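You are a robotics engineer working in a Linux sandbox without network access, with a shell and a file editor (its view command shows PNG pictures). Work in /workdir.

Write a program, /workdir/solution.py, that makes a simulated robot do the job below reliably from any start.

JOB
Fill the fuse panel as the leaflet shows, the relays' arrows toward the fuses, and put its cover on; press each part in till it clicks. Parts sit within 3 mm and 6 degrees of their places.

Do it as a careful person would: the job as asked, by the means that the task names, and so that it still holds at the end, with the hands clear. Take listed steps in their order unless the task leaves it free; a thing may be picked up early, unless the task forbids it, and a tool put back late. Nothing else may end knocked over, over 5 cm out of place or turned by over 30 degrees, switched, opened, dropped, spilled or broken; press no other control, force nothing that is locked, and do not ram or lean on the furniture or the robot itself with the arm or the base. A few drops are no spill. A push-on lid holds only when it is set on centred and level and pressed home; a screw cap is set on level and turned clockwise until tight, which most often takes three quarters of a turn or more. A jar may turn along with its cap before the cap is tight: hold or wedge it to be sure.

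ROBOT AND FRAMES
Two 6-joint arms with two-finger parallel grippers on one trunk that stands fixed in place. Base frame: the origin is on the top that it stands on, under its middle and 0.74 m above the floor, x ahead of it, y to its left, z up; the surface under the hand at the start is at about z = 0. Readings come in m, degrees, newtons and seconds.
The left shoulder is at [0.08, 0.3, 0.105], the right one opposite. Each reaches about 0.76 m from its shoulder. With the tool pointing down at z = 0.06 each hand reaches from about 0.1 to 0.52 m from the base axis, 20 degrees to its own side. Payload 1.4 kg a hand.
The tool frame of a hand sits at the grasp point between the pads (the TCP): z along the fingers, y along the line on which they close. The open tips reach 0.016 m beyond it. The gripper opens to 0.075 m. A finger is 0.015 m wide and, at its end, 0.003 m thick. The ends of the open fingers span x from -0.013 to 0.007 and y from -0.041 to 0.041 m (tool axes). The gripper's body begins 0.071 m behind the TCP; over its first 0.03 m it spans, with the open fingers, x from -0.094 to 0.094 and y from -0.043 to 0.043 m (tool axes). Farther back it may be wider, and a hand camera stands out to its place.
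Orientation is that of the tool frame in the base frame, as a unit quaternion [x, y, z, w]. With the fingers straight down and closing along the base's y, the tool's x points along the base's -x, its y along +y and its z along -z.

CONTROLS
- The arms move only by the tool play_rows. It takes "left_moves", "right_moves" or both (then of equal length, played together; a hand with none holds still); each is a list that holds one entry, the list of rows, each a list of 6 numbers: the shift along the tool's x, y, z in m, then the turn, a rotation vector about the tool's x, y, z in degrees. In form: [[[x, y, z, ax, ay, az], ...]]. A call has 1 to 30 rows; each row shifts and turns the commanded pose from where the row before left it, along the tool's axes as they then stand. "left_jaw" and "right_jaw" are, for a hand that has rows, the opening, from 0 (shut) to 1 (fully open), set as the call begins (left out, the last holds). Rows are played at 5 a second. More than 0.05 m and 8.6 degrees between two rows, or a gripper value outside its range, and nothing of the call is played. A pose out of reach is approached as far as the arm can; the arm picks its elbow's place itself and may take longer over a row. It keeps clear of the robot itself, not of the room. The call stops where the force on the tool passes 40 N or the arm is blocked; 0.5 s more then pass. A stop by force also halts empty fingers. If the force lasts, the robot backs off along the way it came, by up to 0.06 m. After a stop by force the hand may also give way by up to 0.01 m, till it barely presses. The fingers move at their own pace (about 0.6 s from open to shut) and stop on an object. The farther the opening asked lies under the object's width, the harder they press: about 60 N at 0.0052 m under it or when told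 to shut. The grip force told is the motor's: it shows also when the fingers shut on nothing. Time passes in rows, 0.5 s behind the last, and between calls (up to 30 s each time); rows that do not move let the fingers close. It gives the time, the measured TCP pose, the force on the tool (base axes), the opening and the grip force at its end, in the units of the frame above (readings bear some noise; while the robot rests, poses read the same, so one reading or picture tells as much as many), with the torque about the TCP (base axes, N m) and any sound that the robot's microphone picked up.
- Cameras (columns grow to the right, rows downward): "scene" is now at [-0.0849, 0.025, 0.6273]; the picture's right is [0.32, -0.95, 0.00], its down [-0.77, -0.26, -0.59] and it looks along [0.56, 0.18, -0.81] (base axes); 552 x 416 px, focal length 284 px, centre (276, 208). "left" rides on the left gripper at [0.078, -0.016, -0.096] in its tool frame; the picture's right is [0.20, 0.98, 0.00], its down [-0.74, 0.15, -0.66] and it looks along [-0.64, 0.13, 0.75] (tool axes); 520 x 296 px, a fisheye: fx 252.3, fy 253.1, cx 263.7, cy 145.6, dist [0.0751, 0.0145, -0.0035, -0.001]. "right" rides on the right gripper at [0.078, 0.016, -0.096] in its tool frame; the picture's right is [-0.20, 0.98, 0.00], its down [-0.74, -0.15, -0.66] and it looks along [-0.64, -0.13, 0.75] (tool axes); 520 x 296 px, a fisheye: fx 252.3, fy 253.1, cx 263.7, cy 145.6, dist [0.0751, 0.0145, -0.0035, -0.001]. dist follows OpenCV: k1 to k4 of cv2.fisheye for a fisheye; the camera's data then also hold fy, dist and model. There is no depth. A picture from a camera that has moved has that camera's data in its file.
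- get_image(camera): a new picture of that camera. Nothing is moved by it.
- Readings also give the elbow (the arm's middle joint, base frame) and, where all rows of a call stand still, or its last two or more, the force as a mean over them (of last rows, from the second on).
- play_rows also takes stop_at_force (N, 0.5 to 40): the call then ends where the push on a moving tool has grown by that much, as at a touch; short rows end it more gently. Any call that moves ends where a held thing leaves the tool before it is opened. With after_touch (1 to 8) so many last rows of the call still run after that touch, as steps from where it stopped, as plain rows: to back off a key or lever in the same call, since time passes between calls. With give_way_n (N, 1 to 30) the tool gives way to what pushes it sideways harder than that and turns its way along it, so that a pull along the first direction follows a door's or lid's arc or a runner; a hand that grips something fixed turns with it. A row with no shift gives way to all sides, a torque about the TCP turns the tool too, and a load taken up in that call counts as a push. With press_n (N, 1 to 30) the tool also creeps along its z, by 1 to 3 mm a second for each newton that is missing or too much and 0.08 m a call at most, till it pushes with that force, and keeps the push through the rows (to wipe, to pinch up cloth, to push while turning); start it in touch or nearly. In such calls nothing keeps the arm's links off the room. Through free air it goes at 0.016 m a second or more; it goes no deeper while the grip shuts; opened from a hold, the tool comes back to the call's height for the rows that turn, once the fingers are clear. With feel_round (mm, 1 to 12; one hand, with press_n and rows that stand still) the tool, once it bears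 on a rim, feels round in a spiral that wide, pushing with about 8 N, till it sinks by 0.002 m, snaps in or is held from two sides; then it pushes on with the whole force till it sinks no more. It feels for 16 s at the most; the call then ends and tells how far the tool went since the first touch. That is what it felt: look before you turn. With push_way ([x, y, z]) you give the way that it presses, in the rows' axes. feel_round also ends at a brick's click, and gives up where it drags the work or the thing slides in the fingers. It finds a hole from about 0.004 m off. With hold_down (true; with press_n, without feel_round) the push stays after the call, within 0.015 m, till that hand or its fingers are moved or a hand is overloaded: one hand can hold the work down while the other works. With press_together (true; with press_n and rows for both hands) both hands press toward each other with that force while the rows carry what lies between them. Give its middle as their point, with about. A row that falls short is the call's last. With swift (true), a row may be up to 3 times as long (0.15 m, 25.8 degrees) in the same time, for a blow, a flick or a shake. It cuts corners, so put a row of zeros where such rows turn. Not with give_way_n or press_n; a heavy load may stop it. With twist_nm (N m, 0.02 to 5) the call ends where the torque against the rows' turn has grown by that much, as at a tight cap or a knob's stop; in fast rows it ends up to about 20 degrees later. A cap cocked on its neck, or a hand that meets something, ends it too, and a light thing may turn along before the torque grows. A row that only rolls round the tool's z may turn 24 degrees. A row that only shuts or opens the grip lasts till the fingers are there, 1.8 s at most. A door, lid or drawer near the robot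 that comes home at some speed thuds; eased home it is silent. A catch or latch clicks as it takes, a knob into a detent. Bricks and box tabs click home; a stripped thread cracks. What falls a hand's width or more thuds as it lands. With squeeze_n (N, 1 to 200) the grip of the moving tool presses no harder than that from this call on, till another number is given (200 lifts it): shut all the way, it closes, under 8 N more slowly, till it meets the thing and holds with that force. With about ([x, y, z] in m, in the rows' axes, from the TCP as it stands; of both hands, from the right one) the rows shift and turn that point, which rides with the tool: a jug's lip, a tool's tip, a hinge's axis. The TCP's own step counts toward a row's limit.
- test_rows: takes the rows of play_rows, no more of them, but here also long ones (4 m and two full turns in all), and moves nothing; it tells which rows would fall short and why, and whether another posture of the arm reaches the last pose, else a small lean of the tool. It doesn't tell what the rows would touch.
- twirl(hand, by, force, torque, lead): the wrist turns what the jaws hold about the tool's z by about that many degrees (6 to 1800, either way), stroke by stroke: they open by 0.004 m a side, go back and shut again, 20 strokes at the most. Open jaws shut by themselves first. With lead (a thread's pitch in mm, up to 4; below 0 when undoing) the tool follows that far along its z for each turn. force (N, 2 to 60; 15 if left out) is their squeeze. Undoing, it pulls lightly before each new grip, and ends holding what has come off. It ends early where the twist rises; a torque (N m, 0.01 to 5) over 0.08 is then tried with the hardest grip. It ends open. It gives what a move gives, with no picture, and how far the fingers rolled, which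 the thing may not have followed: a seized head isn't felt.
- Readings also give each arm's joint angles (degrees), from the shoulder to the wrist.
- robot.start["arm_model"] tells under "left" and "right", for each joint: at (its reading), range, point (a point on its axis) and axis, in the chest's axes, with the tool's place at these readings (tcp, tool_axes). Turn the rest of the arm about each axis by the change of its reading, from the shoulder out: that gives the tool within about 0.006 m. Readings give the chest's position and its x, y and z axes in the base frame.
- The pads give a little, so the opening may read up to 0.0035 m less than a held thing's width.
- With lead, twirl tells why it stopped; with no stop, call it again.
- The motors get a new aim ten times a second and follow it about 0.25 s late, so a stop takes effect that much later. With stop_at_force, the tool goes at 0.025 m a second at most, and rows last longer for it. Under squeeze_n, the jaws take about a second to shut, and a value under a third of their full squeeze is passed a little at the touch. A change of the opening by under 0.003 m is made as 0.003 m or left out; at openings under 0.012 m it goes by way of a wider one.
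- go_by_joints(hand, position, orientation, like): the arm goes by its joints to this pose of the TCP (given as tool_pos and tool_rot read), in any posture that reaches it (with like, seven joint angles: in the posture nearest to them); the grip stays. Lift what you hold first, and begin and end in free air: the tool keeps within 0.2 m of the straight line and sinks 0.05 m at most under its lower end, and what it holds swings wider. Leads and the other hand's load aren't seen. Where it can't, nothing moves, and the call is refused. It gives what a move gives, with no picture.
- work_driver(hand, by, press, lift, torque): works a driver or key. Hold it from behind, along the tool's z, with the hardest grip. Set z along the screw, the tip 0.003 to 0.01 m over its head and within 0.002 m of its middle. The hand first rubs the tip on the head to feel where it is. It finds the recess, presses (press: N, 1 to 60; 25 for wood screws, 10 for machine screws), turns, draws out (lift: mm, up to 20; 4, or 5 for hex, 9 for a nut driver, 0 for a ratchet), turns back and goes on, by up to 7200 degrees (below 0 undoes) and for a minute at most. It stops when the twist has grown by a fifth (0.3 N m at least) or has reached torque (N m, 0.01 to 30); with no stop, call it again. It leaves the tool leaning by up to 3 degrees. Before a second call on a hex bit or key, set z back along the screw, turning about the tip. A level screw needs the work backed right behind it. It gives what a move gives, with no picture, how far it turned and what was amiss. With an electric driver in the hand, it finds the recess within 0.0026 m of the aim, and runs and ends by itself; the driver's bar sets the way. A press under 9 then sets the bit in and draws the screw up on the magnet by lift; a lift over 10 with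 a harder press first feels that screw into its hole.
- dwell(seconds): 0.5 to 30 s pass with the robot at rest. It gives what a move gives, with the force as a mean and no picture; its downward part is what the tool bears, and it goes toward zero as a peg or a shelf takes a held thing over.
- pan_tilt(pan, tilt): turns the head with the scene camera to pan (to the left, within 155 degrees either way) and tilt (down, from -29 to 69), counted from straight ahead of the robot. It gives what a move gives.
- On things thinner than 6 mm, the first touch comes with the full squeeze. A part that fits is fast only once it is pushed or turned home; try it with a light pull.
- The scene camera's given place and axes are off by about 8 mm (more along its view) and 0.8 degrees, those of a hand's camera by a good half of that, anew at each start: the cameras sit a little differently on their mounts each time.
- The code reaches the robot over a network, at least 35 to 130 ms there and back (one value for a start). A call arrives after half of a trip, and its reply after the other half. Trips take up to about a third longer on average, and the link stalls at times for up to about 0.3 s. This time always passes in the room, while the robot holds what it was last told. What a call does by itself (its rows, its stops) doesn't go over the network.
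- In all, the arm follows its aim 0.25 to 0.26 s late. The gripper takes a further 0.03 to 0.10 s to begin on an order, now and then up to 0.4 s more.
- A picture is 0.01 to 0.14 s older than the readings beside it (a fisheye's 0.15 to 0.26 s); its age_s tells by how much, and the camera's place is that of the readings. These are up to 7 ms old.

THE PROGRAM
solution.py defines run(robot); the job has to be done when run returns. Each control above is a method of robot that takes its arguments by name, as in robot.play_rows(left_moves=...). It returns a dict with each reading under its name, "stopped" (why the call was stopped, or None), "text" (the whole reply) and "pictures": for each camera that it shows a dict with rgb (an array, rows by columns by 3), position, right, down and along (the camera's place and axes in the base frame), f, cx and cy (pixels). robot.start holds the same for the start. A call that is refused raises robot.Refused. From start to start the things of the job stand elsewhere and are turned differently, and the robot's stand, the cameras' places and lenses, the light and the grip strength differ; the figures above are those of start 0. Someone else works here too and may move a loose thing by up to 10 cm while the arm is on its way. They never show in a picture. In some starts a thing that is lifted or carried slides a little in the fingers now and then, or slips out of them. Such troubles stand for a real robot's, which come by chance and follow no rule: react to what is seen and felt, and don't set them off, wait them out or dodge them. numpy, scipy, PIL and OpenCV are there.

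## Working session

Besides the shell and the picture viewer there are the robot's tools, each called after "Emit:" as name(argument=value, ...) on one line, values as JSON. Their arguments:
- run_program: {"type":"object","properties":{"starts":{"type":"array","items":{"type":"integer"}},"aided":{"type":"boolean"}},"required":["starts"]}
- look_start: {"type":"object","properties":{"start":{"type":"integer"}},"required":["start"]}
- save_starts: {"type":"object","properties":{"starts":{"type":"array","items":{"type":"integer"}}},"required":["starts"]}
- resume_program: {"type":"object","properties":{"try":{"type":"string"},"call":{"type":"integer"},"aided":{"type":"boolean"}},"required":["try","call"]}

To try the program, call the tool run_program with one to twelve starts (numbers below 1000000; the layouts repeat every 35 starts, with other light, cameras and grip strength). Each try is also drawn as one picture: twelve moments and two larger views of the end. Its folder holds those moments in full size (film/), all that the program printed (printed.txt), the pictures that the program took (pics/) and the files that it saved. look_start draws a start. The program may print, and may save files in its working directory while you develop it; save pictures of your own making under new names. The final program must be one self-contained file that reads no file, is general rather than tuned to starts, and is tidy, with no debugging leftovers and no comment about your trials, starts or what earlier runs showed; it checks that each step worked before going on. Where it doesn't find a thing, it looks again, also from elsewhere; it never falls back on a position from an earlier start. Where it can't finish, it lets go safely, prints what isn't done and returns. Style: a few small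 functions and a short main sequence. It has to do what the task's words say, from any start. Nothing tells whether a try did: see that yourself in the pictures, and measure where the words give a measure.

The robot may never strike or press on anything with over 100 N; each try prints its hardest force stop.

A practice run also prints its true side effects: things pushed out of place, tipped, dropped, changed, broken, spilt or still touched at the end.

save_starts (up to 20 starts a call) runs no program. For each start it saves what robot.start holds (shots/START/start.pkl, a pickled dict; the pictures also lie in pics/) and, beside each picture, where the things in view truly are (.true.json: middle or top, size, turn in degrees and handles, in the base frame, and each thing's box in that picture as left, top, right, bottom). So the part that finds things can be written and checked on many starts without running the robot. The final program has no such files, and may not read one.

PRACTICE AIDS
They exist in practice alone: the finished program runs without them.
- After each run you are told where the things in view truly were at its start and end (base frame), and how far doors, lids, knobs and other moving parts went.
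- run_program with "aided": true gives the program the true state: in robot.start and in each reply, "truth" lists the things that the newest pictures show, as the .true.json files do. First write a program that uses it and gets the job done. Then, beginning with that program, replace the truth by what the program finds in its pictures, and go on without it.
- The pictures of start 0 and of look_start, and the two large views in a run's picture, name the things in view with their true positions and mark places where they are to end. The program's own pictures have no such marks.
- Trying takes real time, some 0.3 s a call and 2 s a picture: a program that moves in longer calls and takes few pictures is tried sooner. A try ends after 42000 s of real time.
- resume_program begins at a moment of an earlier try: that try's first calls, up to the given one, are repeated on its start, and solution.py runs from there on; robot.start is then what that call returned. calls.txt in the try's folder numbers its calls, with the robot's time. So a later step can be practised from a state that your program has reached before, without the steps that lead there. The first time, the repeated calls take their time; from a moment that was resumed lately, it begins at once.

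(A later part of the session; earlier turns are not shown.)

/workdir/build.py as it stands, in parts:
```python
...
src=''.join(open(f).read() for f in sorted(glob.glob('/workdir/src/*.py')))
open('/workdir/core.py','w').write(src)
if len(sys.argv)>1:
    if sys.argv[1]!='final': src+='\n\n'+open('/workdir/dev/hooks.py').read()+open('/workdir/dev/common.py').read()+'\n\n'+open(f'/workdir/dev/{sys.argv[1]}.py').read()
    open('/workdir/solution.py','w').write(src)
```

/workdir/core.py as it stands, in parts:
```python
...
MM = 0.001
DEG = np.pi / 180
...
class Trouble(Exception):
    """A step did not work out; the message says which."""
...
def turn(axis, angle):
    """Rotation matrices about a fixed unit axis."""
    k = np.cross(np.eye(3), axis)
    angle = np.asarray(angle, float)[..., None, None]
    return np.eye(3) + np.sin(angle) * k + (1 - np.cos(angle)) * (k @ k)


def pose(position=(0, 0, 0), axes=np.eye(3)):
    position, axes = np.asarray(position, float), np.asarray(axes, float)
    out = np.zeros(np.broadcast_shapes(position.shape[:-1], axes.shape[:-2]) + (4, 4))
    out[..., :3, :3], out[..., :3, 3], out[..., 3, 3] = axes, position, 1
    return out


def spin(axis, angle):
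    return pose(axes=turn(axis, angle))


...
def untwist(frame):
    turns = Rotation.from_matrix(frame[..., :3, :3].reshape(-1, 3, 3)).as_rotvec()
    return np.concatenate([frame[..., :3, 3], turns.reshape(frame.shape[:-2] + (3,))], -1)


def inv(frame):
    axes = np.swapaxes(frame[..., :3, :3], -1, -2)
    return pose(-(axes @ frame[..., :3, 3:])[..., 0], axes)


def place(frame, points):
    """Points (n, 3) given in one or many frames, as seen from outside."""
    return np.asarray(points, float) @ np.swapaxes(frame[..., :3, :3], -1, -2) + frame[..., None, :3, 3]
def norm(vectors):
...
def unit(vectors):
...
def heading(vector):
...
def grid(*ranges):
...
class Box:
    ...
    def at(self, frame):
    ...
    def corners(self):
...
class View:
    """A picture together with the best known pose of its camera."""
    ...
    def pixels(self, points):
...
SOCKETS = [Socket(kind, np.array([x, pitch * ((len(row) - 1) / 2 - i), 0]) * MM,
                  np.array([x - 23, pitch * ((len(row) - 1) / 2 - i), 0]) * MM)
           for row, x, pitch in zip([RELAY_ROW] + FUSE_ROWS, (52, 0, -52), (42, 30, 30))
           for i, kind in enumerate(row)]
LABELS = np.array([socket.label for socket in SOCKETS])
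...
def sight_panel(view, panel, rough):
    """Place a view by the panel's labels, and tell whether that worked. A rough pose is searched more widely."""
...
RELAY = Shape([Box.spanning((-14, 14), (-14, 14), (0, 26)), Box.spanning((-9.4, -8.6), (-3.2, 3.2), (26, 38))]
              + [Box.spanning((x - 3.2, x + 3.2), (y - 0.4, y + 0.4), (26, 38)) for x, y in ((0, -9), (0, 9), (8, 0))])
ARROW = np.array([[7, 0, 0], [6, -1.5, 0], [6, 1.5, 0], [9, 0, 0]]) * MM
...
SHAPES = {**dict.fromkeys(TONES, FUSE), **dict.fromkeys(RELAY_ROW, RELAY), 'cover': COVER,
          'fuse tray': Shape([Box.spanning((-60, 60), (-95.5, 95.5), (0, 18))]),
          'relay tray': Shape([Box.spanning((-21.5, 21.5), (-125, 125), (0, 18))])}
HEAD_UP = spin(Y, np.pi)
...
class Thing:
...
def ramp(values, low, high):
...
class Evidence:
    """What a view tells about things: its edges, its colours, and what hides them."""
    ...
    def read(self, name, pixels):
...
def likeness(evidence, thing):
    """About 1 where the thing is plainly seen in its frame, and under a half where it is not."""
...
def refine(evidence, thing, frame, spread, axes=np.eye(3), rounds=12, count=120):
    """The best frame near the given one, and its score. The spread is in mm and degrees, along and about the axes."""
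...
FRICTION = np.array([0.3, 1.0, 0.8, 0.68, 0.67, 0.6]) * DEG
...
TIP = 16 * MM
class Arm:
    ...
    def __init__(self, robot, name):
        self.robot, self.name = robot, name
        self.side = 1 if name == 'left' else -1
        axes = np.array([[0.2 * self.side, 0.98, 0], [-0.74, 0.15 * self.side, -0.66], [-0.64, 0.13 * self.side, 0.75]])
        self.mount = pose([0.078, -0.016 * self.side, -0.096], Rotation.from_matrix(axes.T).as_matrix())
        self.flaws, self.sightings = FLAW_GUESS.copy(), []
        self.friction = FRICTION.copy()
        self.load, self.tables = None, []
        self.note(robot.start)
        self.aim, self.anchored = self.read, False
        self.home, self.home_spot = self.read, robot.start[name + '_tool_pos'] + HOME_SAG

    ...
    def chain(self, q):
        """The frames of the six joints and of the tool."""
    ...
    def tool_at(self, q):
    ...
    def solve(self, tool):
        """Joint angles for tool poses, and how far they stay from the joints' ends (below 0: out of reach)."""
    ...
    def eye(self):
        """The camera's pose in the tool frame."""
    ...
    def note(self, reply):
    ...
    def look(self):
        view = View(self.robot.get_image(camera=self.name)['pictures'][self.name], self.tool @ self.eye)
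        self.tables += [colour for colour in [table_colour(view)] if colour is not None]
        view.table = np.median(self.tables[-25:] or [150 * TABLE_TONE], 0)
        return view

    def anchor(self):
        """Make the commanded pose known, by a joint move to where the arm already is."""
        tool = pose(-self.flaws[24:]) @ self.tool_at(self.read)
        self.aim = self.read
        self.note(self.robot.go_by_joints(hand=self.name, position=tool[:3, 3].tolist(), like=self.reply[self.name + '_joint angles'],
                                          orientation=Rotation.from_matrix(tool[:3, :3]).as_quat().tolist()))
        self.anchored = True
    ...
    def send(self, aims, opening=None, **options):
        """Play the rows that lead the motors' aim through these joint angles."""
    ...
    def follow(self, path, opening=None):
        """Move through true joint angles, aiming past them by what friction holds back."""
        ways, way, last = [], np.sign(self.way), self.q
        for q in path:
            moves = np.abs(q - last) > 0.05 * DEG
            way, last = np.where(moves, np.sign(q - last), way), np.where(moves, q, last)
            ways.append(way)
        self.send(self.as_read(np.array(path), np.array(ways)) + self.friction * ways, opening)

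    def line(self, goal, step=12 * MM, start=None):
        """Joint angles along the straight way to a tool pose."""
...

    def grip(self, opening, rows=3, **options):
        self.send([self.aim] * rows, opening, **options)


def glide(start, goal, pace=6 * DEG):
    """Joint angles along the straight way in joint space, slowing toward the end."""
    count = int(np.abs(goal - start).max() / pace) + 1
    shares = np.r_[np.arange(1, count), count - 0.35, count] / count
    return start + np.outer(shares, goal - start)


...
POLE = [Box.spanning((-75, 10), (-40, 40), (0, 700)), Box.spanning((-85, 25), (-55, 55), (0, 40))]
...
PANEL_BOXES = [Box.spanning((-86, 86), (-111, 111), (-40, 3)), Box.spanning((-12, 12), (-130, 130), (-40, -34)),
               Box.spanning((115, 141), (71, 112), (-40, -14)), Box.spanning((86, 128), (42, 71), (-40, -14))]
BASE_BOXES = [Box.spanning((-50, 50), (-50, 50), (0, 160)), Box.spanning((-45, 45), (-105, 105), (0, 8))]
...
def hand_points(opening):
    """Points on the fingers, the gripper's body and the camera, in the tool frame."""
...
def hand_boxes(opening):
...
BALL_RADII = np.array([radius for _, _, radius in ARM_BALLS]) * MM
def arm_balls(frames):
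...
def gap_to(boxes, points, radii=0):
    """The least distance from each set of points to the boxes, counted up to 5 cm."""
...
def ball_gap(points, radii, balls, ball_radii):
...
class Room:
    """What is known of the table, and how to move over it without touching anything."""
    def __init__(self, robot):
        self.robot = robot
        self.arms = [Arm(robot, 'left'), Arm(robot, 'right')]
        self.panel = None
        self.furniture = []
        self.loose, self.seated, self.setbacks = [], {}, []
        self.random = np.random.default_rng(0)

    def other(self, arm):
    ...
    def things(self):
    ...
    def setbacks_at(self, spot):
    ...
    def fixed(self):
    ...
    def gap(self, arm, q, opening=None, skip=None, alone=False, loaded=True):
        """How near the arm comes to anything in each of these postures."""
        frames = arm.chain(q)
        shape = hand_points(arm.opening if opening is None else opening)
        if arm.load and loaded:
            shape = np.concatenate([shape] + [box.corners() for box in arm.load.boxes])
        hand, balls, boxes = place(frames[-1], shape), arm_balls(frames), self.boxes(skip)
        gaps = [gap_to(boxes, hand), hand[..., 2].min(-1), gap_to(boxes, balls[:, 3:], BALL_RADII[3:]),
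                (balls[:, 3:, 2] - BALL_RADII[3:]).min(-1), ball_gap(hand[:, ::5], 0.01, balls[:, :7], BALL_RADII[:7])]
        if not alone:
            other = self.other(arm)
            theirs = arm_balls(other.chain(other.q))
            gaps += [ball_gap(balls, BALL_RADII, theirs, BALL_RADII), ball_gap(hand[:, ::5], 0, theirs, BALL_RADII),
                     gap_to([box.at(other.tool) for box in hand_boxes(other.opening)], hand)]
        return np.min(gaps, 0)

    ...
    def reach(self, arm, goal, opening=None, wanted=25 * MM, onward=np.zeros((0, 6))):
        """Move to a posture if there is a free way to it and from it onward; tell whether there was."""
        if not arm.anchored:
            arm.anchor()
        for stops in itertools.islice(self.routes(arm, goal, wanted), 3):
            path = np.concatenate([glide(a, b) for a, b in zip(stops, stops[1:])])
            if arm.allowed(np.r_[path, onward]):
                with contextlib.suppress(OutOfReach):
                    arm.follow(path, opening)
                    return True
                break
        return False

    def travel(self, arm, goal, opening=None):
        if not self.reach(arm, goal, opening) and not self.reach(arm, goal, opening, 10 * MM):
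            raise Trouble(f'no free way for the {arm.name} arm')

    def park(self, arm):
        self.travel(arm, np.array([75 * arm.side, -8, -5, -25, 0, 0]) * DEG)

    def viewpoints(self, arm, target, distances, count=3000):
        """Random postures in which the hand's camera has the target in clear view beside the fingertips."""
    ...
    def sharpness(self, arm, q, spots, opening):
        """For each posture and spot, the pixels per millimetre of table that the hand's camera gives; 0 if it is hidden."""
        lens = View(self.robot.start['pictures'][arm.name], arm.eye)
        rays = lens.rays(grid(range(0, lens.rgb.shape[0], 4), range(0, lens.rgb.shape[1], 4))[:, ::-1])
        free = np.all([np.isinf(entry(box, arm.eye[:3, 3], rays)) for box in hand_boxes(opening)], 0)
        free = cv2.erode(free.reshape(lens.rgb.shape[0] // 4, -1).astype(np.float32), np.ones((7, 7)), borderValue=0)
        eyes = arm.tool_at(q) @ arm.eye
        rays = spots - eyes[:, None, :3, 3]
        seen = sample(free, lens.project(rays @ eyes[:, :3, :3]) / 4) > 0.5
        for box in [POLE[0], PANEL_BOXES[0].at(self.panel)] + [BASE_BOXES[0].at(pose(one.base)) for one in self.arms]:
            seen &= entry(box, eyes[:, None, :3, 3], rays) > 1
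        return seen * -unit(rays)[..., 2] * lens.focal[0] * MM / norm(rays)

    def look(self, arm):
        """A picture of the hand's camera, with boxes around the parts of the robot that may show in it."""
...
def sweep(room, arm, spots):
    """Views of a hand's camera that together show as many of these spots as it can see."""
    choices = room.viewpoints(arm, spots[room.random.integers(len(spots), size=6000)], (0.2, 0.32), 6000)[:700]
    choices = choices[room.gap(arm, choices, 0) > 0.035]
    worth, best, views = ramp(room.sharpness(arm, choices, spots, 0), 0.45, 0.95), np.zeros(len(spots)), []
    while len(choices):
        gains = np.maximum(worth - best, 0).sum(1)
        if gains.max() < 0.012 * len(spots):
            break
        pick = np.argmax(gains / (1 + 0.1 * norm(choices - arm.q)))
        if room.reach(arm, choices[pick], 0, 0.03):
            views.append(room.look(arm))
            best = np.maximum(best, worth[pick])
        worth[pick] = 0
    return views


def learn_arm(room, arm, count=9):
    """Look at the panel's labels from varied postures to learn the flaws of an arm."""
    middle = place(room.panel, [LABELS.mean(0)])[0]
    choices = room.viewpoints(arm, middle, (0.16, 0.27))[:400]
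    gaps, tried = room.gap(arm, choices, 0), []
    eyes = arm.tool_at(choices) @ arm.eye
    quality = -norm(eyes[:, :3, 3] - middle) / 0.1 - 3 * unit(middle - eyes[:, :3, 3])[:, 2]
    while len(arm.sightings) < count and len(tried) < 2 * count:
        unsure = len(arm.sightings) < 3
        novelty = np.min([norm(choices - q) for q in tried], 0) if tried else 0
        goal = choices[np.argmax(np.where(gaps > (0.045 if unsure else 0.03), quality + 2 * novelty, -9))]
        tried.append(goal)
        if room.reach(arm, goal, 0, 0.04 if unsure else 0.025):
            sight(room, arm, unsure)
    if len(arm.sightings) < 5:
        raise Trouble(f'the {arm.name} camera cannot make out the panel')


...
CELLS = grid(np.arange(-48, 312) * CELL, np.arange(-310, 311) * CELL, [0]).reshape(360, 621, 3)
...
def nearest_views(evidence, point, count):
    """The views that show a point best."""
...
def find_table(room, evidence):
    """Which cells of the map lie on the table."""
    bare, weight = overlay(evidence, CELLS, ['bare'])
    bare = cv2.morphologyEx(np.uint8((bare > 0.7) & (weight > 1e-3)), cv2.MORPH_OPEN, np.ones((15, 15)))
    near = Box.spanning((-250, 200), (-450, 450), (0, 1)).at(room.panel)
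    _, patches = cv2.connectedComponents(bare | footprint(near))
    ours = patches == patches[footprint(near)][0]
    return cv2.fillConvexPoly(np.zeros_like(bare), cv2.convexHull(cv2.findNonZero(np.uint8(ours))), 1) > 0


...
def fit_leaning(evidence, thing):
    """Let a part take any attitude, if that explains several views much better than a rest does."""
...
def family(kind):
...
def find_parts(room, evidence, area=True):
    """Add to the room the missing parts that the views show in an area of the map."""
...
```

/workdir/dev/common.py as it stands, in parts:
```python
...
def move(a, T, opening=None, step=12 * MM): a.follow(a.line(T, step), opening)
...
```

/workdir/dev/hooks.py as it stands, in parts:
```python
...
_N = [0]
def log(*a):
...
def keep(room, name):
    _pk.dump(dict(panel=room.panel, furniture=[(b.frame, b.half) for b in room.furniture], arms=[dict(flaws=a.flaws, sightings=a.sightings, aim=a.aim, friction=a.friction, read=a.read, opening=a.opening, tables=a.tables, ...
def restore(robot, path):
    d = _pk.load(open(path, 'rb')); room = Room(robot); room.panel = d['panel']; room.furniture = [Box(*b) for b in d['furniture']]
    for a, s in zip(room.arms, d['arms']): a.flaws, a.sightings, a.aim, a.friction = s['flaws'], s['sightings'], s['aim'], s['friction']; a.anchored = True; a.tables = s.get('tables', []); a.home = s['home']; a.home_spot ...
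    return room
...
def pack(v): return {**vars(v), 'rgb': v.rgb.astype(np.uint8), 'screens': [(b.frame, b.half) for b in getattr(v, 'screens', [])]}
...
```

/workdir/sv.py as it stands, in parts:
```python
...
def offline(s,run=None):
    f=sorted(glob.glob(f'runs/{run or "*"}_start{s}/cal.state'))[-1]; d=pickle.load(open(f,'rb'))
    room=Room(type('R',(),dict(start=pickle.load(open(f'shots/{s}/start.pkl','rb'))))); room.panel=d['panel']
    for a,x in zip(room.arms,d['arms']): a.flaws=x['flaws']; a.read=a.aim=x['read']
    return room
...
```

```bash
cd /workdir && python3 - <<'E'
p='/workdir/src/40_arm.py'; s=open(p).read()
a=s.index("    def grip(self"); b=s.index("def glide")
s=s[:a]+'''    def move(self, goal, step=12 * MM):
        self.follow(self.line(goal, step))

    def settle(self, goal, tolerance=1 * MM):
        """Move to a tool pose, then nudge the joints that friction has left short of it."""
        self.move(goal)
        for _ in range(4):
            if norm(self.tool[:3, 3] - goal[:3, 3]) < tolerance:
                break
            error = self.solve(goal)[0] - self.q
            aim = np.where(np.sign(error) == np.sign(self.way), self.aim + 0.8 * error, self.read + 0.6 * error + np.sign(error) * FRICTION)
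            aim = np.where(np.abs(error) < 0.15 * DEG, self.aim, aim)
            self.send([(aim + self.aim) / 2, aim, aim])

    def back_off(self, shift):
        """Draw back in a straight line, as far as the arm can."""
        if not self.anchored:
            self.anchor()
        for share in (1, 0.7, 0.4):
            with contextlib.suppress(OutOfReach):
                return self.move(pose(share * shift) @ self.tool, 8 * MM)

    def grip(self, opening):
        self.send([self.aim] * 4, opening)

    def press(self, force, **options):
        """Press straight down, then ease off. Tells whether a click was heard."""
        way = self.tool_at(self.aim)[:3, :3].T @ -Z
        self.note(self.robot.play_rows(**{self.name + '_moves': [[[0] * 6] * 8]}, press_n=force, push_way=way.tolist(), **options))
        self.pressed, heard = self.tool, self.reply['text']
        self.anchor()
        return 'snap' in heard or 'click' in heard


'''+s[b:]
s=s.replace("+ self.friction * ways, opening)","+ FRICTION * ways, opening)").replace("        self.friction = FRICTION.copy()\n","")
open(p,'w').write(s)

p='/workdir/src/50_room.py'; s=open(p).read()
s=s.replace("hand[..., 2].min(-1), gap_to(boxes, balls","(hand[..., 2] + 4 * MM * (shape[:, 2] > 0)).min(-1), gap_to(boxes, balls")
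s=s.replace("gap_to([box.at(other.tool) for box in hand_boxes(other.opening)], hand)]","gap_to([box.at(other.tool) for box in hand_boxes(other.opening) + (other.load.boxes if other.load else [])], hand)]")
s=s.replace('''                with contextlib.suppress(OutOfReach):
                    arm.follow(path, opening)
                    return True
                break
        return False
''','''                with contextlib.suppress(OutOfReach):
                    arm.follow(path, opening)
                    arm.anchored = np.abs(arm.aim - arm.read).max() < 2.5 * DEG
                return arm.anchored
        return False
''')
s=s.replace('''        if not self.reach(arm, goal, opening) and not self.reach(arm, goal, opening, 10 * MM):
''','''        if not any(self.reach(arm, goal, opening, wanted * MM) for wanted in (25, 15, 8)):
''')
s=s.replace('''        self.travel(arm, np.array([75 * arm.side, -8, -5, -25, 0, 0]) * DEG)
''','''        aside = np.array([75 * arm.side, -8, -5, -25, 0, 0]) * DEG
        if np.abs(arm.q - aside).max() > 8 * DEG:
            self.travel(arm, aside)
''')
s=s.replace("for box in [POLE[0], PANEL_BOXES[0].at(self.panel)] + [BASE_BOXES[0].at(pose(one.base)) for one in self.arms]:","for box in self.fixed():")
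s=s.replace('''        return view


def sweep''','''        return view

    def observe(self, arm, skip=None):
        """The evidence of a new picture, with all that is known to stand in the way."""
        return Evidence(self.look(arm), self.boxes(skip))


def sweep''')
s=s.replace('''    middle = place(room.panel, [LABELS.mean(0)])[0]
''','''    room.park(room.other(arm))
    middle = place(room.panel, [LABELS.mean(0)])[0]
''')
s=s.replace('''    choices = room.viewpoints(arm, spots[room''','''    room.park(room.other(arm))
    choices = room.viewpoints(arm, spots[room''')
open(p,'w').write(s)
p='/workdir/src/60_survey.py'; s=open(p).read()
s=s.replace("    return cv2.fillConvexPoly(np.zeros_like(bare), cv2.convexHull(cv2.findNonZero(np.uint8(ours))), 1) > 0\n","    hull = cv2.fillConvexPoly(np.zeros_like(bare), cv2.convexHull(cv2.findNonZero(np.uint8(ours))), 1) > 0\n    return hull & np.any([norm(CELLS - arm.base) < 0.64 for arm in room.arms], 0)\n")
s=s.replace('"""Which cells of the map lie on the table."""','"""Which cells of the map lie on the table and within reach."""')
s+='''

def inspect(room, thing):
    """Look closely at a part and its neighbours. Gives the part as it is seen now, or None if it is not there."""
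    spot, thorough = thing.middle, room.setbacks_at(thing.middle) > 0
    arm = min(room.arms, key=lambda one: norm(one.base - spot))
    room.park(room.other(arm))
    choices = room.viewpoints(arm, spot, (0.14, 0.2), 5000)[:500]
    choices = choices[room.gap(arm, choices, 0) > 0.025]
    sharp = room.sharpness(arm, choices, spot + grid(*[(-0.018, 0, 0.018)] * 2, [0.008]), 0)
    worth = 4 * (sharp > 0).mean(1) + sharp.max(1) - 0.1 * norm(choices - arm.q)
    bearings, evidence = unit((arm.tool_at(choices) @ arm.eye)[:, :3, 3] - spot), []
    for _ in range(8):
        pick = worth.argmax()
        reached = room.reach(arm, choices[pick], 0, 0.02)
        worth -= 2 * ramp(bearings @ bearings[pick], 0.8 if reached else 0.97, 1)
        if not reached:
            continue
        view = room.look(arm)
        if thorough:
            sight_panel(view, room.panel, False)
        evidence.append(Evidence(view, room.fixed() + [box for other in room.things() if norm(other.middle - spot) > 0.06 for box in other.boxes]))
        shown = [other for other in room.loose if other.kind != 'cover' and (other is thing or norm(other.middle - spot) < 0.06 and nearest_views(evidence, other.middle, 1))]
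        room.loose = [other for other in room.loose if other not in shown]
        find_parts(room, evidence, norm(CELLS - spot) < 0.07)
        room.loose += [other for other in shown if norm(other.middle - spot) > 0.02 and other is not thing
                       and not any(norm(new.middle - other.middle) < 0.02 for new in room.loose)]
        near = [other for other in room.loose if family(other.kind) == family(thing.kind) and norm((other.middle - spot)[:2]) < 0.025]
        thing = min(near, key=lambda other: norm(other.middle - spot), default=thing)
        if len(evidence) == 3 or near and not thorough and thing.likeness > (0.8 if thing.shape is RELAY else 1):
            break
    if thing not in room.loose:
        return None
    if len(evidence) > 1:
        fit_leaning(evidence, thing)
    return thing


def search(room, kind, spot=None):
    """Sweep the table for a missing part, first around the spot where it may have got to."""
    spots = CELLS[::10, ::10][room.table[::10, ::10]] + 0.01 * Z
    spots = spots[gap_to(room.fixed(), spots[:, None]) > 0]
    areas = [norm((spots - spot)[:, :2]) < 0.15] if spot is not None else []
    for area in areas + [spots[:, 1] > -0.01, spots[:, 1] < 0.01]:
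        arm = min(room.arms, key=lambda one: norm(one.base - spots[area].mean(0)))
        views = sweep(room, arm, spots[area])
        find_parts(room, [Evidence(view, room.boxes()) for view in views])
        if any(family(thing.kind) == family(kind) for thing in room.loose):
            return
'''
open(p,'w').write(s)
p='/workdir/dev/hooks.py'; s=open(p).read()
s=s.replace("friction=a.friction, ","").replace("a.flaws, a.sightings, a.aim, a.friction = s['flaws'], s['sightings'], s['aim'], s['friction']","a.flaws, a.sightings, a.aim = s['flaws'], s['sightings'], s['aim']")
open(p,'w').write(s)
E
cat > src/70_holds.py <<'E'


# ---------------------------------------------------------------- how to hold a part

# Tool axes, in a part's frame, for fingers that close along its x, y or z.
ACROSS = np.array([spin(Z, 90 * DEG), np.eye(4), spin(X, 90 * DEG)])
POCKET_DEPTH = 6 * MM
APPROACH = 40 * MM


@dataclass(eq=False)
class Hold:
    """The tool's pose in a thing's frame, with the thing's width between the pads and the opening to come with."""
    frame: np.ndarray
    width: float
    opening: float
    cost: float = 0


def behind(tool, distance):
    return tool @ pose(np.multiply.outer(distance, -Z))


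def closing_axis(hold_frame):
    return np.abs(hold_frame[:3, 1]).argmax()


def seats(room, socket):
    """The frames that a part may have when it is home in its socket."""
    shape = SHAPES[socket.kind]
    frame = room.panel @ pose(socket.mouth + (2 * shape.half[2] - POCKET_DEPTH) * Z) @ HEAD_UP
    return [frame] if shape is RELAY else [frame @ spin(Z, side * 90 * DEG) for side in (-1, 1)]


def way_in(room, arm, socket, hold):
    """The seat that the arm reaches best with this hold, and how much room its joints have on the way down."""
    options = []
    for seat in seats(room, socket):
        q, spare = arm.solve(pose(np.outer([0, 20 * MM, 42 * MM], Z)) @ seat @ hold.frame)
        clear = spare.min() > 0 and room.gap(arm, q, hold.width + 7 * MM, alone=True, loaded=False).min() > -1 * MM
        options.append((seat, spare.min() if clear else -1))
    return max(options, key=lambda option: option[1])


def head_holds(room, arm, socket):
    """The holds from the head with which the arm can set a part into a socket."""
    half, holds = SHAPES[socket.kind].half, []
    for axis, flip, lean in itertools.product((0, 1), (0, np.pi), (0, -10, 10, -20, 20, -30, 30)):
        frame = pose((9 - abs(lean) / 15) * MM * Z) @ ACROSS[axis] @ spin(Y, lean * DEG) @ spin(Z, flip) @ pose(-TIP * Z)
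        hold = Hold(frame, 2 * half[axis], 2 * half[axis] + 16 * MM)
        spare = way_in(room, arm, socket, hold)[1]
        if spare > 4 * DEG:
            hold.cost = (lean / 22) ** 2 + ramp(spare, 14 * DEG, 4 * DEG)
            holds.append(hold)
    return sorted(holds, key=lambda hold: hold.cost)


def passes(shape, giver, holds):
    """The first of these holds that a second hand can take while a first one, at this pose in the part's frame, has it."""
    axis = closing_axis(giver)
    if axis == 2:
        return None
    boxes = [box.at(giver) for extra in (0, 16 * MM) for box in hand_boxes(2 * shape.half[axis] + extra)]
    for hold in holds:
        if closing_axis(hold.frame) != axis:
            points = np.concatenate([hand_points(hold.width), hand_points(hold.opening)])
            if gap_to(boxes, place(behind(hold.frame, np.array([0, 0.015, 0.03])), points)).min() > 2.5 * MM:
                return hold
    return None


def side_holds(thing, rich):
    """Holds that come at a resting part from above; the rich choice also has askew and off-centre ones."""
    shape, holds = thing.shape, []
    options = grid(np.arange(24) * 15, (0, 180), (0, -12, 12)[:1 + 2 * rich], (0, -6, 6)[:1 + 2 * rich], (0.67, 0.35, 0, -0.4), (16, 7))
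    lean, flip, roll, slide, share, slack = (options * [DEG, DEG, DEG, MM, 1, MM]).T
    for axis in range(3):
        width, aim = (shape.length, shape.length / 2) if axis == 2 else (2 * shape.half[axis], 1.2 * shape.half[2])
        axes = ACROSS[axis] @ spin(Y, lean) @ spin(Z, flip)
        extent = (shape.half / (np.abs(axes[:, :3, 2]) + 1e-9)).min(-1)
        frames = pose(aim * Z) @ axes @ pose(np.outer(slide, X) + np.outer(share * extent, Z)) @ spin(X, roll) @ pose(-TIP * Z)
        tools = thing.frame @ frames
        tips = place(tools, grid((-6 * MM, 6 * MM), (-width / 2 - 8 * MM, width / 2 + 8 * MM), [TIP]))
        tilt, overlap = np.arccos(np.clip(-tools[:, 2, 2], -1, 1)), extent * (1 + share)
        costs = ((tilt / (30 * DEG)) ** 2 + np.abs(roll) / (8 * DEG) + np.abs(slide) / (6 * MM) + 0.8 * (slack < 10 * MM)
                 + 4 * ramp(overlap, 8 * MM, 2 * MM) ** 2 + np.abs(overlap - 17 * MM) / 0.05 + (axis == 2))
        holds += [Hold(frames[i], width, width + slack[i], costs[i]) for i in np.flatnonzero((tilt < 50 * DEG) & (tips[..., 2].min(-1) > 0.9 * MM))]
    return holds


def rate_holds(room, thing, holds):
    """The arms and holds with which a thing can be reached, with costs that grow where it is tight, the best first."""
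    rated = []
    for arm, opening in itertools.product(room.arms, {hold.opening for hold in holds}):
        some = [hold for hold in holds if hold.opening == opening]
        tools = thing.frame @ np.array([hold.frame for hold in some])
        q, spare = arm.solve(behind(tools[:, None], np.array([0, 0.4, 1]) * APPROACH))
        spare = spare.min(1)
        for stage in range(3):
            alive = spare > 2 * DEG
            gaps = np.full(len(some), 1.) if stage == 0 else gaps
            gaps[alive] = np.minimum(gaps[alive], room.gap(arm, q[alive, stage], opening, thing, alone=True))
            spare[gaps < -1 * MM] = 0
        costs = 8 * ramp(gaps, 6 * MM, -1 * MM) ** 2 + 2 * ramp(spare, 12 * DEG, 2 * DEG) ** 2
        rated += [(some[i].cost + costs[i], arm, some[i]) for i in np.flatnonzero(spare > 2 * DEG)]
    return sorted(rated, key=lambda option: option[0])


def plan_pick(room, thing, takers):
    """Arms and holds for picking a part, the best first. One that allows a handover is worth some trouble."""
    rolls = [spin(Z, k * 90 * DEG) for k in range(4 if thing.shape is RELAY else 1)]
    for rich in (False, True):
        rated, plans = rate_holds(room, thing, side_holds(thing, rich)), []
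        for cost, arm, hold in rated[:150]:
            if plans and cost > min(plan[0] for plan in plans) + 0.7:
                break
            onward = [passes(thing.shape, roll @ hold.frame, takers[room.other(arm)]) for roll in rolls]
            plans.append((cost + (min(max(one.cost for one in onward), 3) if all(onward) else 3.5), arm, hold))
        if rated and rated[0][0] < 2.5:
            break
    noise = room.random.uniform(0, min(room.setbacks_at(thing.middle), 2), len(plans))
    return [plans[i][1:] for i in np.argsort([plan[0] for plan in plans] + noise)]


def plan_meeting(room, giver, hold):
    """Postures of the giver in which the other arm can take the part with this hold, the best first."""
    taker, count = room.other(giver), 30000
    parts = pose(room.random.uniform((0.1, -0.13, 0.07), (0.32, 0.13, 0.19), (count, 3)), Rotation.random(count, room.random).as_matrix())
    spare = np.full(count, 25 * DEG)
    for arm, frame, distance in [(giver, inv(giver.load.frame), 0), (taker, hold.frame, 0), (giver, inv(giver.load.frame), 0.05), (taker, hold.frame, 0.05)]:
        spare = np.minimum(spare, arm.solve(parts @ behind(frame, distance))[1])
        parts, spare = parts[spare > 8 * DEG], spare[spare > 8 * DEG]
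    spots = parts[:, :3, 3]
    worth = 2 * spare - 3 * spots[:, 2] + 6 * np.minimum(PANEL_BOXES[0].at(room.panel).distance(spots * [1, 1, 0]).clip(0), 0.06)
    parts = parts[np.argsort(-worth)[:150]]
    mine, theirs = giver.solve(parts @ inv(giver.load.frame))[0], taker.solve(parts @ hold.frame)[0]
    gaps = np.min([room.gap(giver, mine, 0.04, alone=True), room.gap(taker, theirs, 0.04, alone=True),
                   room.gap(taker, taker.solve(parts @ behind(hold.frame, 0.05))[0], 0.04, alone=True),
                   ball_gap(arm_balls(giver.chain(mine)), BALL_RADII, arm_balls(taker.chain(theirs)), BALL_RADII)], 0)
    return mine[gaps > 0.025]


def plan_lay(room, arm, giver):
    """Tool poses that lay the held part on free table where the giver can pick it from above, the best first."""
    load, count = arm.load, 4000
    sides = load.frame[:3, :2 if load.shape is RELAY else 1].T
    side = max([*sides, *-sides], key=lambda axis: axis[2] - 0.3 * abs(axis[1]))
    down = turn(unit(np.cross(Z, side) + 1e-9 * Y), min(np.arccos(np.clip(side[2], -1, 1)), 38 * DEG)) @ Z
    attitude = pose(axes=Rotation.align_vectors([-Z], [down])[0].as_matrix())
    lowest = place(attitude, np.concatenate([hand_points(arm.opening + 12 * MM)] + [box.corners() for box in load.boxes]))[:, 2].min()
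    spots = room.random.uniform((0.08, -0.4, 1.5 * MM - lowest), (0.45, 0.4, 1.5 * MM - lowest), (count, 3))
    tools = pose(spots, turn(Z, room.random.uniform(-np.pi, np.pi, count))) @ attitude
    parts = tools @ load.frame
    middles = place(parts, [load.shape.half * Z]) * [1, 1, 0] + 5 * MM * Z
    facing = heading(parts[:, :3, 2] - 0.3 * tools[:, :3, 2])
    picks = pose(middles[:, 0] + 0.03 * Z, turn(Z, facing)) @ HEAD_UP
    q, spare = arm.solve(behind(tools[:, None], np.array([0, APPROACH])))
    spare = np.minimum(spare.min(1), giver.solve(picks)[1])
    space = np.min([box.distance(middles[:, 0]) for box in room.boxes()], 0)
    worth = np.minimum(spare, 20 * DEG) / (20 * DEG) + np.minimum(space, 0.065) / 0.02 - 2 * np.abs(spots[:, 1] - 0.1 * giver.side)
    best = np.argsort(-np.where((spare > 4 * DEG) & (space > 0.03), worth, -9))[:60]
    gaps = np.minimum(*(room.gap(arm, q[best, stage], arm.opening + 12 * MM, alone=True) for stage in (0, 1)))
    return tools[best[(gaps > 4 * MM) & (spare[best] > 4 * DEG) & (space[best] > 0.03)]]
E
cat > src/80_job.py <<'E'


# ---------------------------------------------------------------- handling parts

def arrive(room, arm, tool, opening=None, hover=None):
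    """Go to a pose from which the tool can move straight on to the given one; tell whether there was a way."""
    hover = behind(tool, APPROACH) if hover is None else hover
    with contextlib.suppress(OutOfReach):
        onward = arm.line(tool, start=hover)
        return any(room.reach(arm, arm.solve(hover)[0], opening, wanted * MM, onward) for wanted in (25, 10))
    return False


def squared(load):
    """The frame of a held thing once the pads have centred it and turned it square to them."""
    axis = closing_axis(inv(load.frame))
    middle = (load.shape.length / 2 if axis == 2 else 0.012) * Z
    normal = load.frame[:3, axis]
    axes = Rotation.align_vectors([np.sign(normal[1]) * Y], [normal])[0].as_matrix() @ load.frame[:3, :3]
    return pose(place(load.frame, [middle])[0] * [1, 0, 1], axes) @ pose(-middle)


def clasp(arm, thing, hold):
    """Shut the fingers on a thing, and check by their opening that they have it."""
    arm.grip(0)
    if not -5 * MM < arm.opening - hold.width < 3 * MM and (closing_axis(hold.frame) < 2 or arm.opening < 15 * MM):
        arm.grip(hold.opening)
        raise Trouble(f'the {arm.name} hand missed the {thing.kind} part')
    arm.load = Thing(thing.kind, inv(arm.tool) @ thing.frame)
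    arm.load.frame = squared(arm.load)


def release(arm, slack):
    arm.load = None
    arm.grip(arm.opening + slack)


def check_load(arm):
    if arm.opening < 2 * arm.load.shape.half.min() - 5 * MM:
        raise Trouble(f'the {arm.load.kind} part slipped from the {arm.name} hand')


def pick(room, thing, plans):
    """Take a thing from where it rests by the first plan that an arm finds a way for; gives that arm."""
    for arm, hold in plans[:6]:
        room.park(room.other(arm))
        if arrive(room, arm, thing.frame @ hold.frame, hold.opening):
            break
    else:
        raise Trouble(f'no hand can get at the {thing.kind} part')
    evidence = [room.observe(arm, thing)]
    thing.frame = refine(evidence, thing, thing.frame, (4, 4, 0, 0, 0, 5))[0]
    log('pre', thing.kind, arm.name, closing_axis(hold.frame), 'tilt', int(np.arccos(-(thing.frame @ hold.frame)[2, 2].clip(-1, 1)) / DEG), 'open', hold.opening * 1000, 'q', round(likeness(evidence, thing), 2)); shot('pre', evidence[0], thing)  #DEV
    if likeness(evidence, thing) < 0.6:
        raise Trouble(f'the {thing.kind} part is not where it was')
    tool = thing.frame @ hold.frame
    arm.settle(behind(tool, 2 * thing.shape.half[0] + 4 * MM))
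    arm.move(tool, 4 * MM)
    log('down', (inv(tool) @ arm.tool)[:3, 3] * 1000)  #DEV
    if norm(arm.tool[:3, 3] - tool[:3, 3]) > 5 * MM:
        raise Trouble(f'the {arm.name} hand met something on its way to the {thing.kind} part')
    clasp(arm, thing, hold)
    room.loose.remove(thing)
    arm.back_off(APPROACH * unit(Z - tool[:3, 2]))
    check_load(arm)
    return arm


def lay_down(room, arm, giver):
    """Lay the held part flat on free table."""
    room.park(room.other(arm))
    tool = next((tool for tool in plan_lay(room, arm, giver)[:6] if arrive(room, arm, tool)), None)
    if tool is None:
        raise Trouble('there is no free place to lay a part down')
    arm.move(tool, 5 * MM)
    check_load(arm)
    room.loose.append(Thing(arm.load.kind, arm.tool @ arm.load.frame))
    log('laid', room.loose[-1].middle * 1000)  #DEV
    release(arm, 14 * MM)
    arm.back_off(-APPROACH * tool[:3, 2])


def sight_part(room, arm, thing, spread):
    """Correct the pose of a part before a hand's camera. The spread is given along and about the hand's axes."""
    evidence = [Evidence(room.look(arm))]
    thing.frame = refine(evidence, thing, thing.frame, spread, arm.tool[:3, :3])[0]
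    if thing.shape is RELAY:
        frames = thing.frame @ spin(Z, np.arange(4) * 90 * DEG)
        thing.frame = frames[evidence[0].read('red', evidence[0].view.pixels(place(frames, ARROW))).sum(1).argmax()]
    thing.likeness = likeness(evidence, thing)
    shot('part', evidence[0], thing)  #DEV


def hand_over(room, giver, holds):
    """Let the other hand take the held part by its head. Gives the arm that has it afterwards."""
    taker = room.other(giver)
    for _ in range(4):
        hold = passes(giver.load.shape, inv(giver.load.frame), holds)
        if hold is None:
            return giver
        room.park(taker)
        if not any(room.reach(giver, q) for q in plan_meeting(room, giver, hold)[:4]):
            return giver
        check_load(giver)
        thing = Thing(giver.load.kind, giver.tool @ giver.load.frame)
        if not arrive(room, taker, thing.frame @ hold.frame, hold.opening):
            continue
        before = thing.frame  #DEV
        sight_part(room, taker, thing, (3, 3, 3, 6, 6, 4))
        log('offered', untwist(inv(before) @ thing.frame) / np.repeat([MM, DEG], 3), round(thing.likeness, 2), 'lean', int(np.arccos(hold.frame[2, 2].clip(-1, 1)) / DEG), thing.middle * 1000)  #DEV
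        giver.load.frame = inv(giver.tool) @ thing.frame
        at_hand = [one for one in holds if norm(untwist(inv(taker.tool) @ thing.frame @ one.frame)[3:]) < 40 * DEG]
        hold = passes(thing.shape, inv(squared(giver.load)), at_hand)
        if hold:
            break
    else:
        return giver
    taker.settle(behind(thing.frame @ hold.frame, 15 * MM))
    sight_part(room, taker, thing, (1.5, 1.5, 1.5, 2, 2, 2))
    taker.move(thing.frame @ hold.frame, 4 * MM)
    clasp(taker, thing, hold)
    release(giver, 16 * MM)
    giver.back_off(-0.05 * giver.tool[:3, 2])
    room.park(giver)
    return taker


def sight_load(room, arm):
    """Measure anew how a part sits in the hand."""
    thing = Thing(arm.load.kind, arm.tool @ arm.load.frame)
    sight_part(room, arm, thing, (2, 0.7, 1.5, 1, 4, 1))
    log('load', untwist(inv(arm.load.frame) @ inv(arm.tool) @ thing.frame) / np.repeat([MM, DEG], 3), round(thing.likeness, 2))  #DEV
    arm.load.frame = inv(arm.tool) @ thing.frame


def seen_offset(room, arm):
    """The correction that takes poses at the panel to where this arm, as it stands, has to reckon them."""
    view = room.look(arm)
    reckoned = view.frame
    return reckoned @ inv(view.frame) if sight_panel(view, room.panel, False) else np.eye(4)


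def insert(room, arm, socket):
    """Set the held part into its socket and press it till it clicks; tell whether it is home."""
    sight_load(room, arm)
    hold = Hold(inv(arm.load.frame), arm.opening, arm.opening)
    seat, spare = way_in(room, arm, socket, hold)
    if spare < 0 or not arrive(room, arm, seat @ hold.frame, hover=pose(42 * MM * Z) @ seat @ hold.frame):
        return False
    depth = arm.load.shape.length - 2 * arm.load.shape.half[2] + POCKET_DEPTH
    for aside in (0, 0, 3, -3):
        check_load(arm)
        sight_load(room, arm)
        goal = seat @ inv(arm.load.frame) @ pose(aside * MM * X)
        arm.move(pose((depth + 3 * MM) * Z) @ goal)
        offset = seen_offset(room, arm)
        arm.settle(pose((depth + 2 * MM) * Z) @ offset @ goal)
        arm.move(pose((depth - 4 * MM) * Z) @ offset @ goal, 3 * MM)
        off = lambda tool: untwist(inv(offset @ seat) @ tool @ arm.load.frame) / np.repeat([MM, DEG], 3); log('offset', (offset @ seat - seat)[:3, 3] * 1000, 'at', off(arm.tool))  #DEV
        clicked = arm.press(25, feel_round=6)
        short = (arm.pressed - offset @ goal)[2, 3]
        log('pressed', clicked, off(arm.pressed), arm.robot.t)  #DEV
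        if not clicked and short < 9 * MM:
            clicked = arm.press(30)
            log('again', clicked, off(arm.pressed), arm.robot.t)  #DEV
        if clicked:
            room.seated[socket] = Thing(socket.kind, seat)
            release(arm, 9 * MM)
            arm.back_off(0.035 * Z)
            return True
        arm.move(pose(42 * MM * Z) @ goal, 6 * MM)
    return False


def recover(room):
    """After a mishap: draw the hands back, lay down what they still hold, and forget what they have lost."""
    for arm in room.arms:
        if arm.load:
            arm.grip(0)
            if arm.opening < 4 * MM:
                room.lost, arm.load = arm.tool[:3, 3], None
        if room.gap(arm, arm.q[None])[0] < 15 * MM:
            arm.back_off(-APPROACH * arm.tool[:3, 2])
    for arm in room.arms:
        if arm.load:
            lay_down(room, arm, arm)


def fill(room, socket):
    """One try at bringing a part to a socket. It may end with the part laid down where it is easier to take."""
    parts = [thing for thing in room.loose if family(thing.kind) == family(socket.kind)]
    if not parts:
        return search(room, socket.kind, room.lost)
    thing = min(parts, key=lambda one: (one.kind != socket.kind, room.setbacks_at(one.middle), abs(one.middle[1])))
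    room.lost = thing.middle
    thing = inspect(room, thing)
    log('inspected', thing and (thing.kind, thing.middle * 1000, thing.frame[2, :3], round(float(thing.likeness), 2)), room.robot.t)  #DEV
    if thing is None:
        raise Trouble(f'the {socket.kind} part is gone')
    takers = {arm: head_holds(room, arm, socket) for arm in room.arms}
    arm = giver = pick(room, thing, plan_pick(room, thing, takers))
    arm = hand_over(room, giver, takers[room.other(giver)])
    if arm is giver or not insert(room, arm, socket):
        lay_down(room, arm, room.other(min(room.arms, key=lambda one: np.median([hold.cost for hold in takers[one]] or [9]) - 0.1 * len(takers[one]))))
E
cat >> dev/hooks.py <<'E'
def shot(name, ev, thing):
    v = ev.view; c = v.pixels(thing.middle); half, s = (60, 3) if thing.kind != 'cover' else (180, 1); x0, y0 = c - half
    im = cv2.warpAffine(((v.rgb / 255) ** 0.75 * 255).astype(np.uint8)[..., ::-1].copy(), np.array([[s, 0, -x0 * s], [0, s, -y0 * s]], float), (2 * half * s,) * 2, flags=cv2.INTER_CUBIC)
    for b in thing.boxes:
        for p in (v.pixels(place(b.frame, [p for p in grid(*[np.linspace(-1, 1, 7)] * 3) if (abs(p) == 1).sum() > 1] * b.half)) - [x0, y0]) * s: cv2.circle(im, tuple((p * 16).astype(int)), 10, (255, 0, 255), -1, cv2.LINE_AA, 4)
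    cv2.putText(im, f'{_N[0]} {name}', (2, 14), 0, 0.5, (255, 255, 0)); cv2.imwrite(f's{_N[0]:04d}_{name}.jpg', im)
    _pk.dump(dict(view=pack(v), kind=thing.kind, frame=thing.frame), open(f's{_N[0]:04d}_{name}.pkl', 'wb'))
def keep(room, name):
    th = lambda t: t and (t.kind, t.frame)
    _pk.dump(dict(panel=room.panel, table=room.table, furniture=[(b.frame, b.half) for b in room.furniture], loose=[th(t) for t in room.loose], seated={SOCKETS.index(k): th(t) for k, t in room.seated.items()}, setbacks=room.setbacks, lost=room.lost, random=room.random,
        arms=[dict(flaws=a.flaws, sightings=a.sightings, aim=a.aim, read=a.read, anchored=a.anchored, tables=a.tables, home=a.home, home_spot=a.home_spot, load=th(a.load)) for a in room.arms]), open(f'{name}.state', 'wb')); log('kept', name)
def restore(robot, path):
    d = _pk.load(open(path, 'rb')); room = Room(robot); room.panel = d['panel']; room.furniture = [Box(*b) for b in d['furniture']]
    room.table, room.loose, room.seated = d.get('table'), [Thing(*t) for t in d.get('loose', [])], {SOCKETS[k]: Thing(*t) for k, t in d.get('seated', {}).items()}
    room.setbacks, room.lost, room.random = d.get('setbacks', []), d.get('lost'), d.get('random', room.random)
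    for a, s in zip(room.arms, d['arms']):
        a.flaws, a.sightings, a.aim, a.anchored, a.tables, a.home, a.home_spot = s['flaws'], s['sightings'], s['aim'], s.get('anchored', True), s['tables'], s['home'], s['home_spot']
        a.load = s.get('load') and Thing(*s['load']); a.note(robot.start)
    return room
E
python3 - <<'E'
p='/workdir/src/50_room.py'; s=open(p).read()
s=s.replace("        self.panel = None\n","        self.panel = self.table = self.lost = None\n")
s=s.replace("View(self.robot.start['pictures'][arm.name], arm.eye)","View(arm.lens, arm.eye)")
open(p,'w').write(s)
p='/workdir/src/40_arm.py'; s=open(p).read()
s=s.replace("        self.load, self.tables = None, []\n","        self.load, self.tables = None, []\n        self.lens = robot.get_image(camera=name)['pictures'][name]\n")
open(p,'w').write(s)
p='/workdir/sv.py'; s=open(p).read()
s=s.replace("room=Room(type('R',(),dict(start=pickle.load(open(f'shots/{s}/start.pkl','rb')))));","st=pickle.load(open(f'shots/{s}/start.pkl','rb')); room=Room(type('R',(),dict(start=st,get_image=lambda camera:st)));")
open(p,'w').write(s)
p='/workdir/build.py'; s=open(p).read()
s=s.replace("open('/workdir/core.py','w').write(src)","clean=''.join(l for l in src.splitlines(True) if not l.rstrip().endswith('#DEV'))\nopen('/workdir/core.py','w').write(clean)\nif sys.argv[1:]==['final']: src=clean")
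s=s.replace("+open('/workdir/dev/common.py').read()","")
open(p,'w').write(s)
E
cat > t22.py <<'E'
from sv import *
import sys
for s in map(int,sys.argv[1:]):
    room=offline(s,'023'); f=pickle.load(open(f'found{s}.pk','rb')); room.furniture=[Box(*b) for b in f['furn']]; room.table=f['table']; room.loose=[Thing(k,F) for k,F,_ in f['things']]; o=[]; t=time.time()
    for so in SOCKETS:
        c=[x for x in room.loose if x.kind==so.kind]
        if not c: continue
        th=min(c,key=lambda x:abs(x.middle[1])); takers={a:head_holds(room,a,so) for a in room.arms}; pl=plan_pick(room,th,takers); tag=''.join(str(min(9,len(takers[a]))) for a in room.arms)
        if pl:
            a,h=pl[0]; a.load=Thing(th.kind,inv(h.frame)); a.opening=h.width; room.loose.remove(th); p=passes(th.shape,inv(squared(a.load)),takers[room.other(a)]); g=room.gap(a,a.solve(th.frame@h.frame)[0][None],h.opening,th,True,False)[0]
            n=len(plan_meeting(room,a,p)) if p else len(plan_lay(room,a,room.other(a))); a.load=None
            o.append(f"{tag}{a.name[0]}{'xyz'[closing_axis(h.frame)]}{'P' if p else 'L'}{'' if n>3 else '!%d'%n}"+(f'g{g*1000:.0f}' if g<.004 else ''))
        else: o.append(f'{tag}NONE{(th.middle*1000).astype(int)}'); room.loose.remove(th)
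        room.seated[so]=Thing(so.kind,seats(room,so)[0])
    print(s,*o,'t%.0f'%(time.time()-t))
E
python3 build.py; (python3 t22.py 0 3 7 9 12 > a.txt 2>&1 &  python3 t22.py 17 19 20 27 31 32 > b.txt 2>&1; wait); cat a.txt b.txt | tail -22 | cut -c1-250
```

```text
0 90ryP!0 90ryP!0 90rxP!0 90ryL 90lyL 90lyL 90lzLg4 92lyL 92lyLg2 90lyL 90ryP!0 90NONE[440 638   4] 90lyLg2 92lyL 96lyL!2 98lyP!0 t24
3 60rxP!0g4 30ryP!0 12lyL 04rxL 08rxL 92lzLg2 94ryP!0 88lyP!0g2 69ryP!0 29lyP!0 09lzLg1 99lyP!0g2 99lyP!0g2 99lyP!0 99lyP!0 99lyP!0 89lyP!0g3 t16
7 09lyP!0 09rzL 09rzL 09rxL 09rxL 09NONE[ 432 -116   14] 29lyP!0 29lyP!0 09lyP!0 09lyL 09lyP!0 89rzL 69ryLg2 29lyP!0 09lyP!0 09lyP!0 09lyP!0 t13
9 09rxLg3 09rxL 09ryL 09rxL 09rzL 09lzLg2 29rzLg2 09ryLg0 09lyP!0g2 09ryLg2 09rzLg1 69lyP!0g2 69lyP!0g3 09lyP!0g2 09lyP!0 09lyP!0 09lyL t14
12 90lxL 90rzL 90rxP!0 90ryL 90lxL 90lzLg1 90lyL 90lzL 92ryP!0g3 94lyL 92lzL 90lyL 90lyLg4 92lyL 92lyL 96lyP!0g3 99lzL t20
17 90rxP!0 90ryP!0 90rxP!0 90rxP!0 90ryP!0 90lyL 90lyLg2 90lyL 92lyLg1 92lyL 90lyL 90lyL 90lyLg2 90lyLg3 92lyL 94lyL 98lyP!0g0 t27
19 16ryP!0g2 09rzL 29ryL 09ryL 09ryL 99lyP!0 99lyP!0 69lyL 69lyP!0g2 09lzL 09lyP!0 99lyL 99ryP!0g2 99lyP!0 69lyP!0 29lyP!0 29lyP!0g3 t27
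20 90ryP!0 90lxL 80ryP!0g3 40ryP!0 22ryP!0 92lzL!1g1 94lyL 92ryP!0 90lyLg3 94lyP!0 88lyP!0g2 92lyLg4 96lyL 99lyP!0 99lyL 99lyL 99lxP!0 t23
27 83rxP!0 95rxP!0 76NONE[ -40 -262   14] 68rxP!0 58ryP!0 99lyP!0 99lyP!0 99ryP!0 99NONE[330 -55   4] 99lzL!0 99lyP!0 99ryP!0 99lzL 99lyP!0 99ryP!0 99lyP!0 99lyP!0 t29
31 04lyP!0 09rzL 09rzL 09rxL 09ryLg3 09lzL 09lyP!0 49NONE[408 -22   4] 29lyP!0g3 09lyP!0 09lyP!0 99lyP!0g3 99lyP!0 69lyP!0g1 29lyP!0 29lyP!0 09lyP!0 t15
32 80ryL 40rxP!0 22ryP!0g3 03rxLg1 07NONE[ 755 -134   25] 90lyLg4 94ryP!0 96ryP!0g1 88lyP!0 49lyP!0 29lyP!0g4 98lyP!0g4 99lyP!0 99lyP!0 99lyP!0g3 99lyP!0g3 99lyL t17
```

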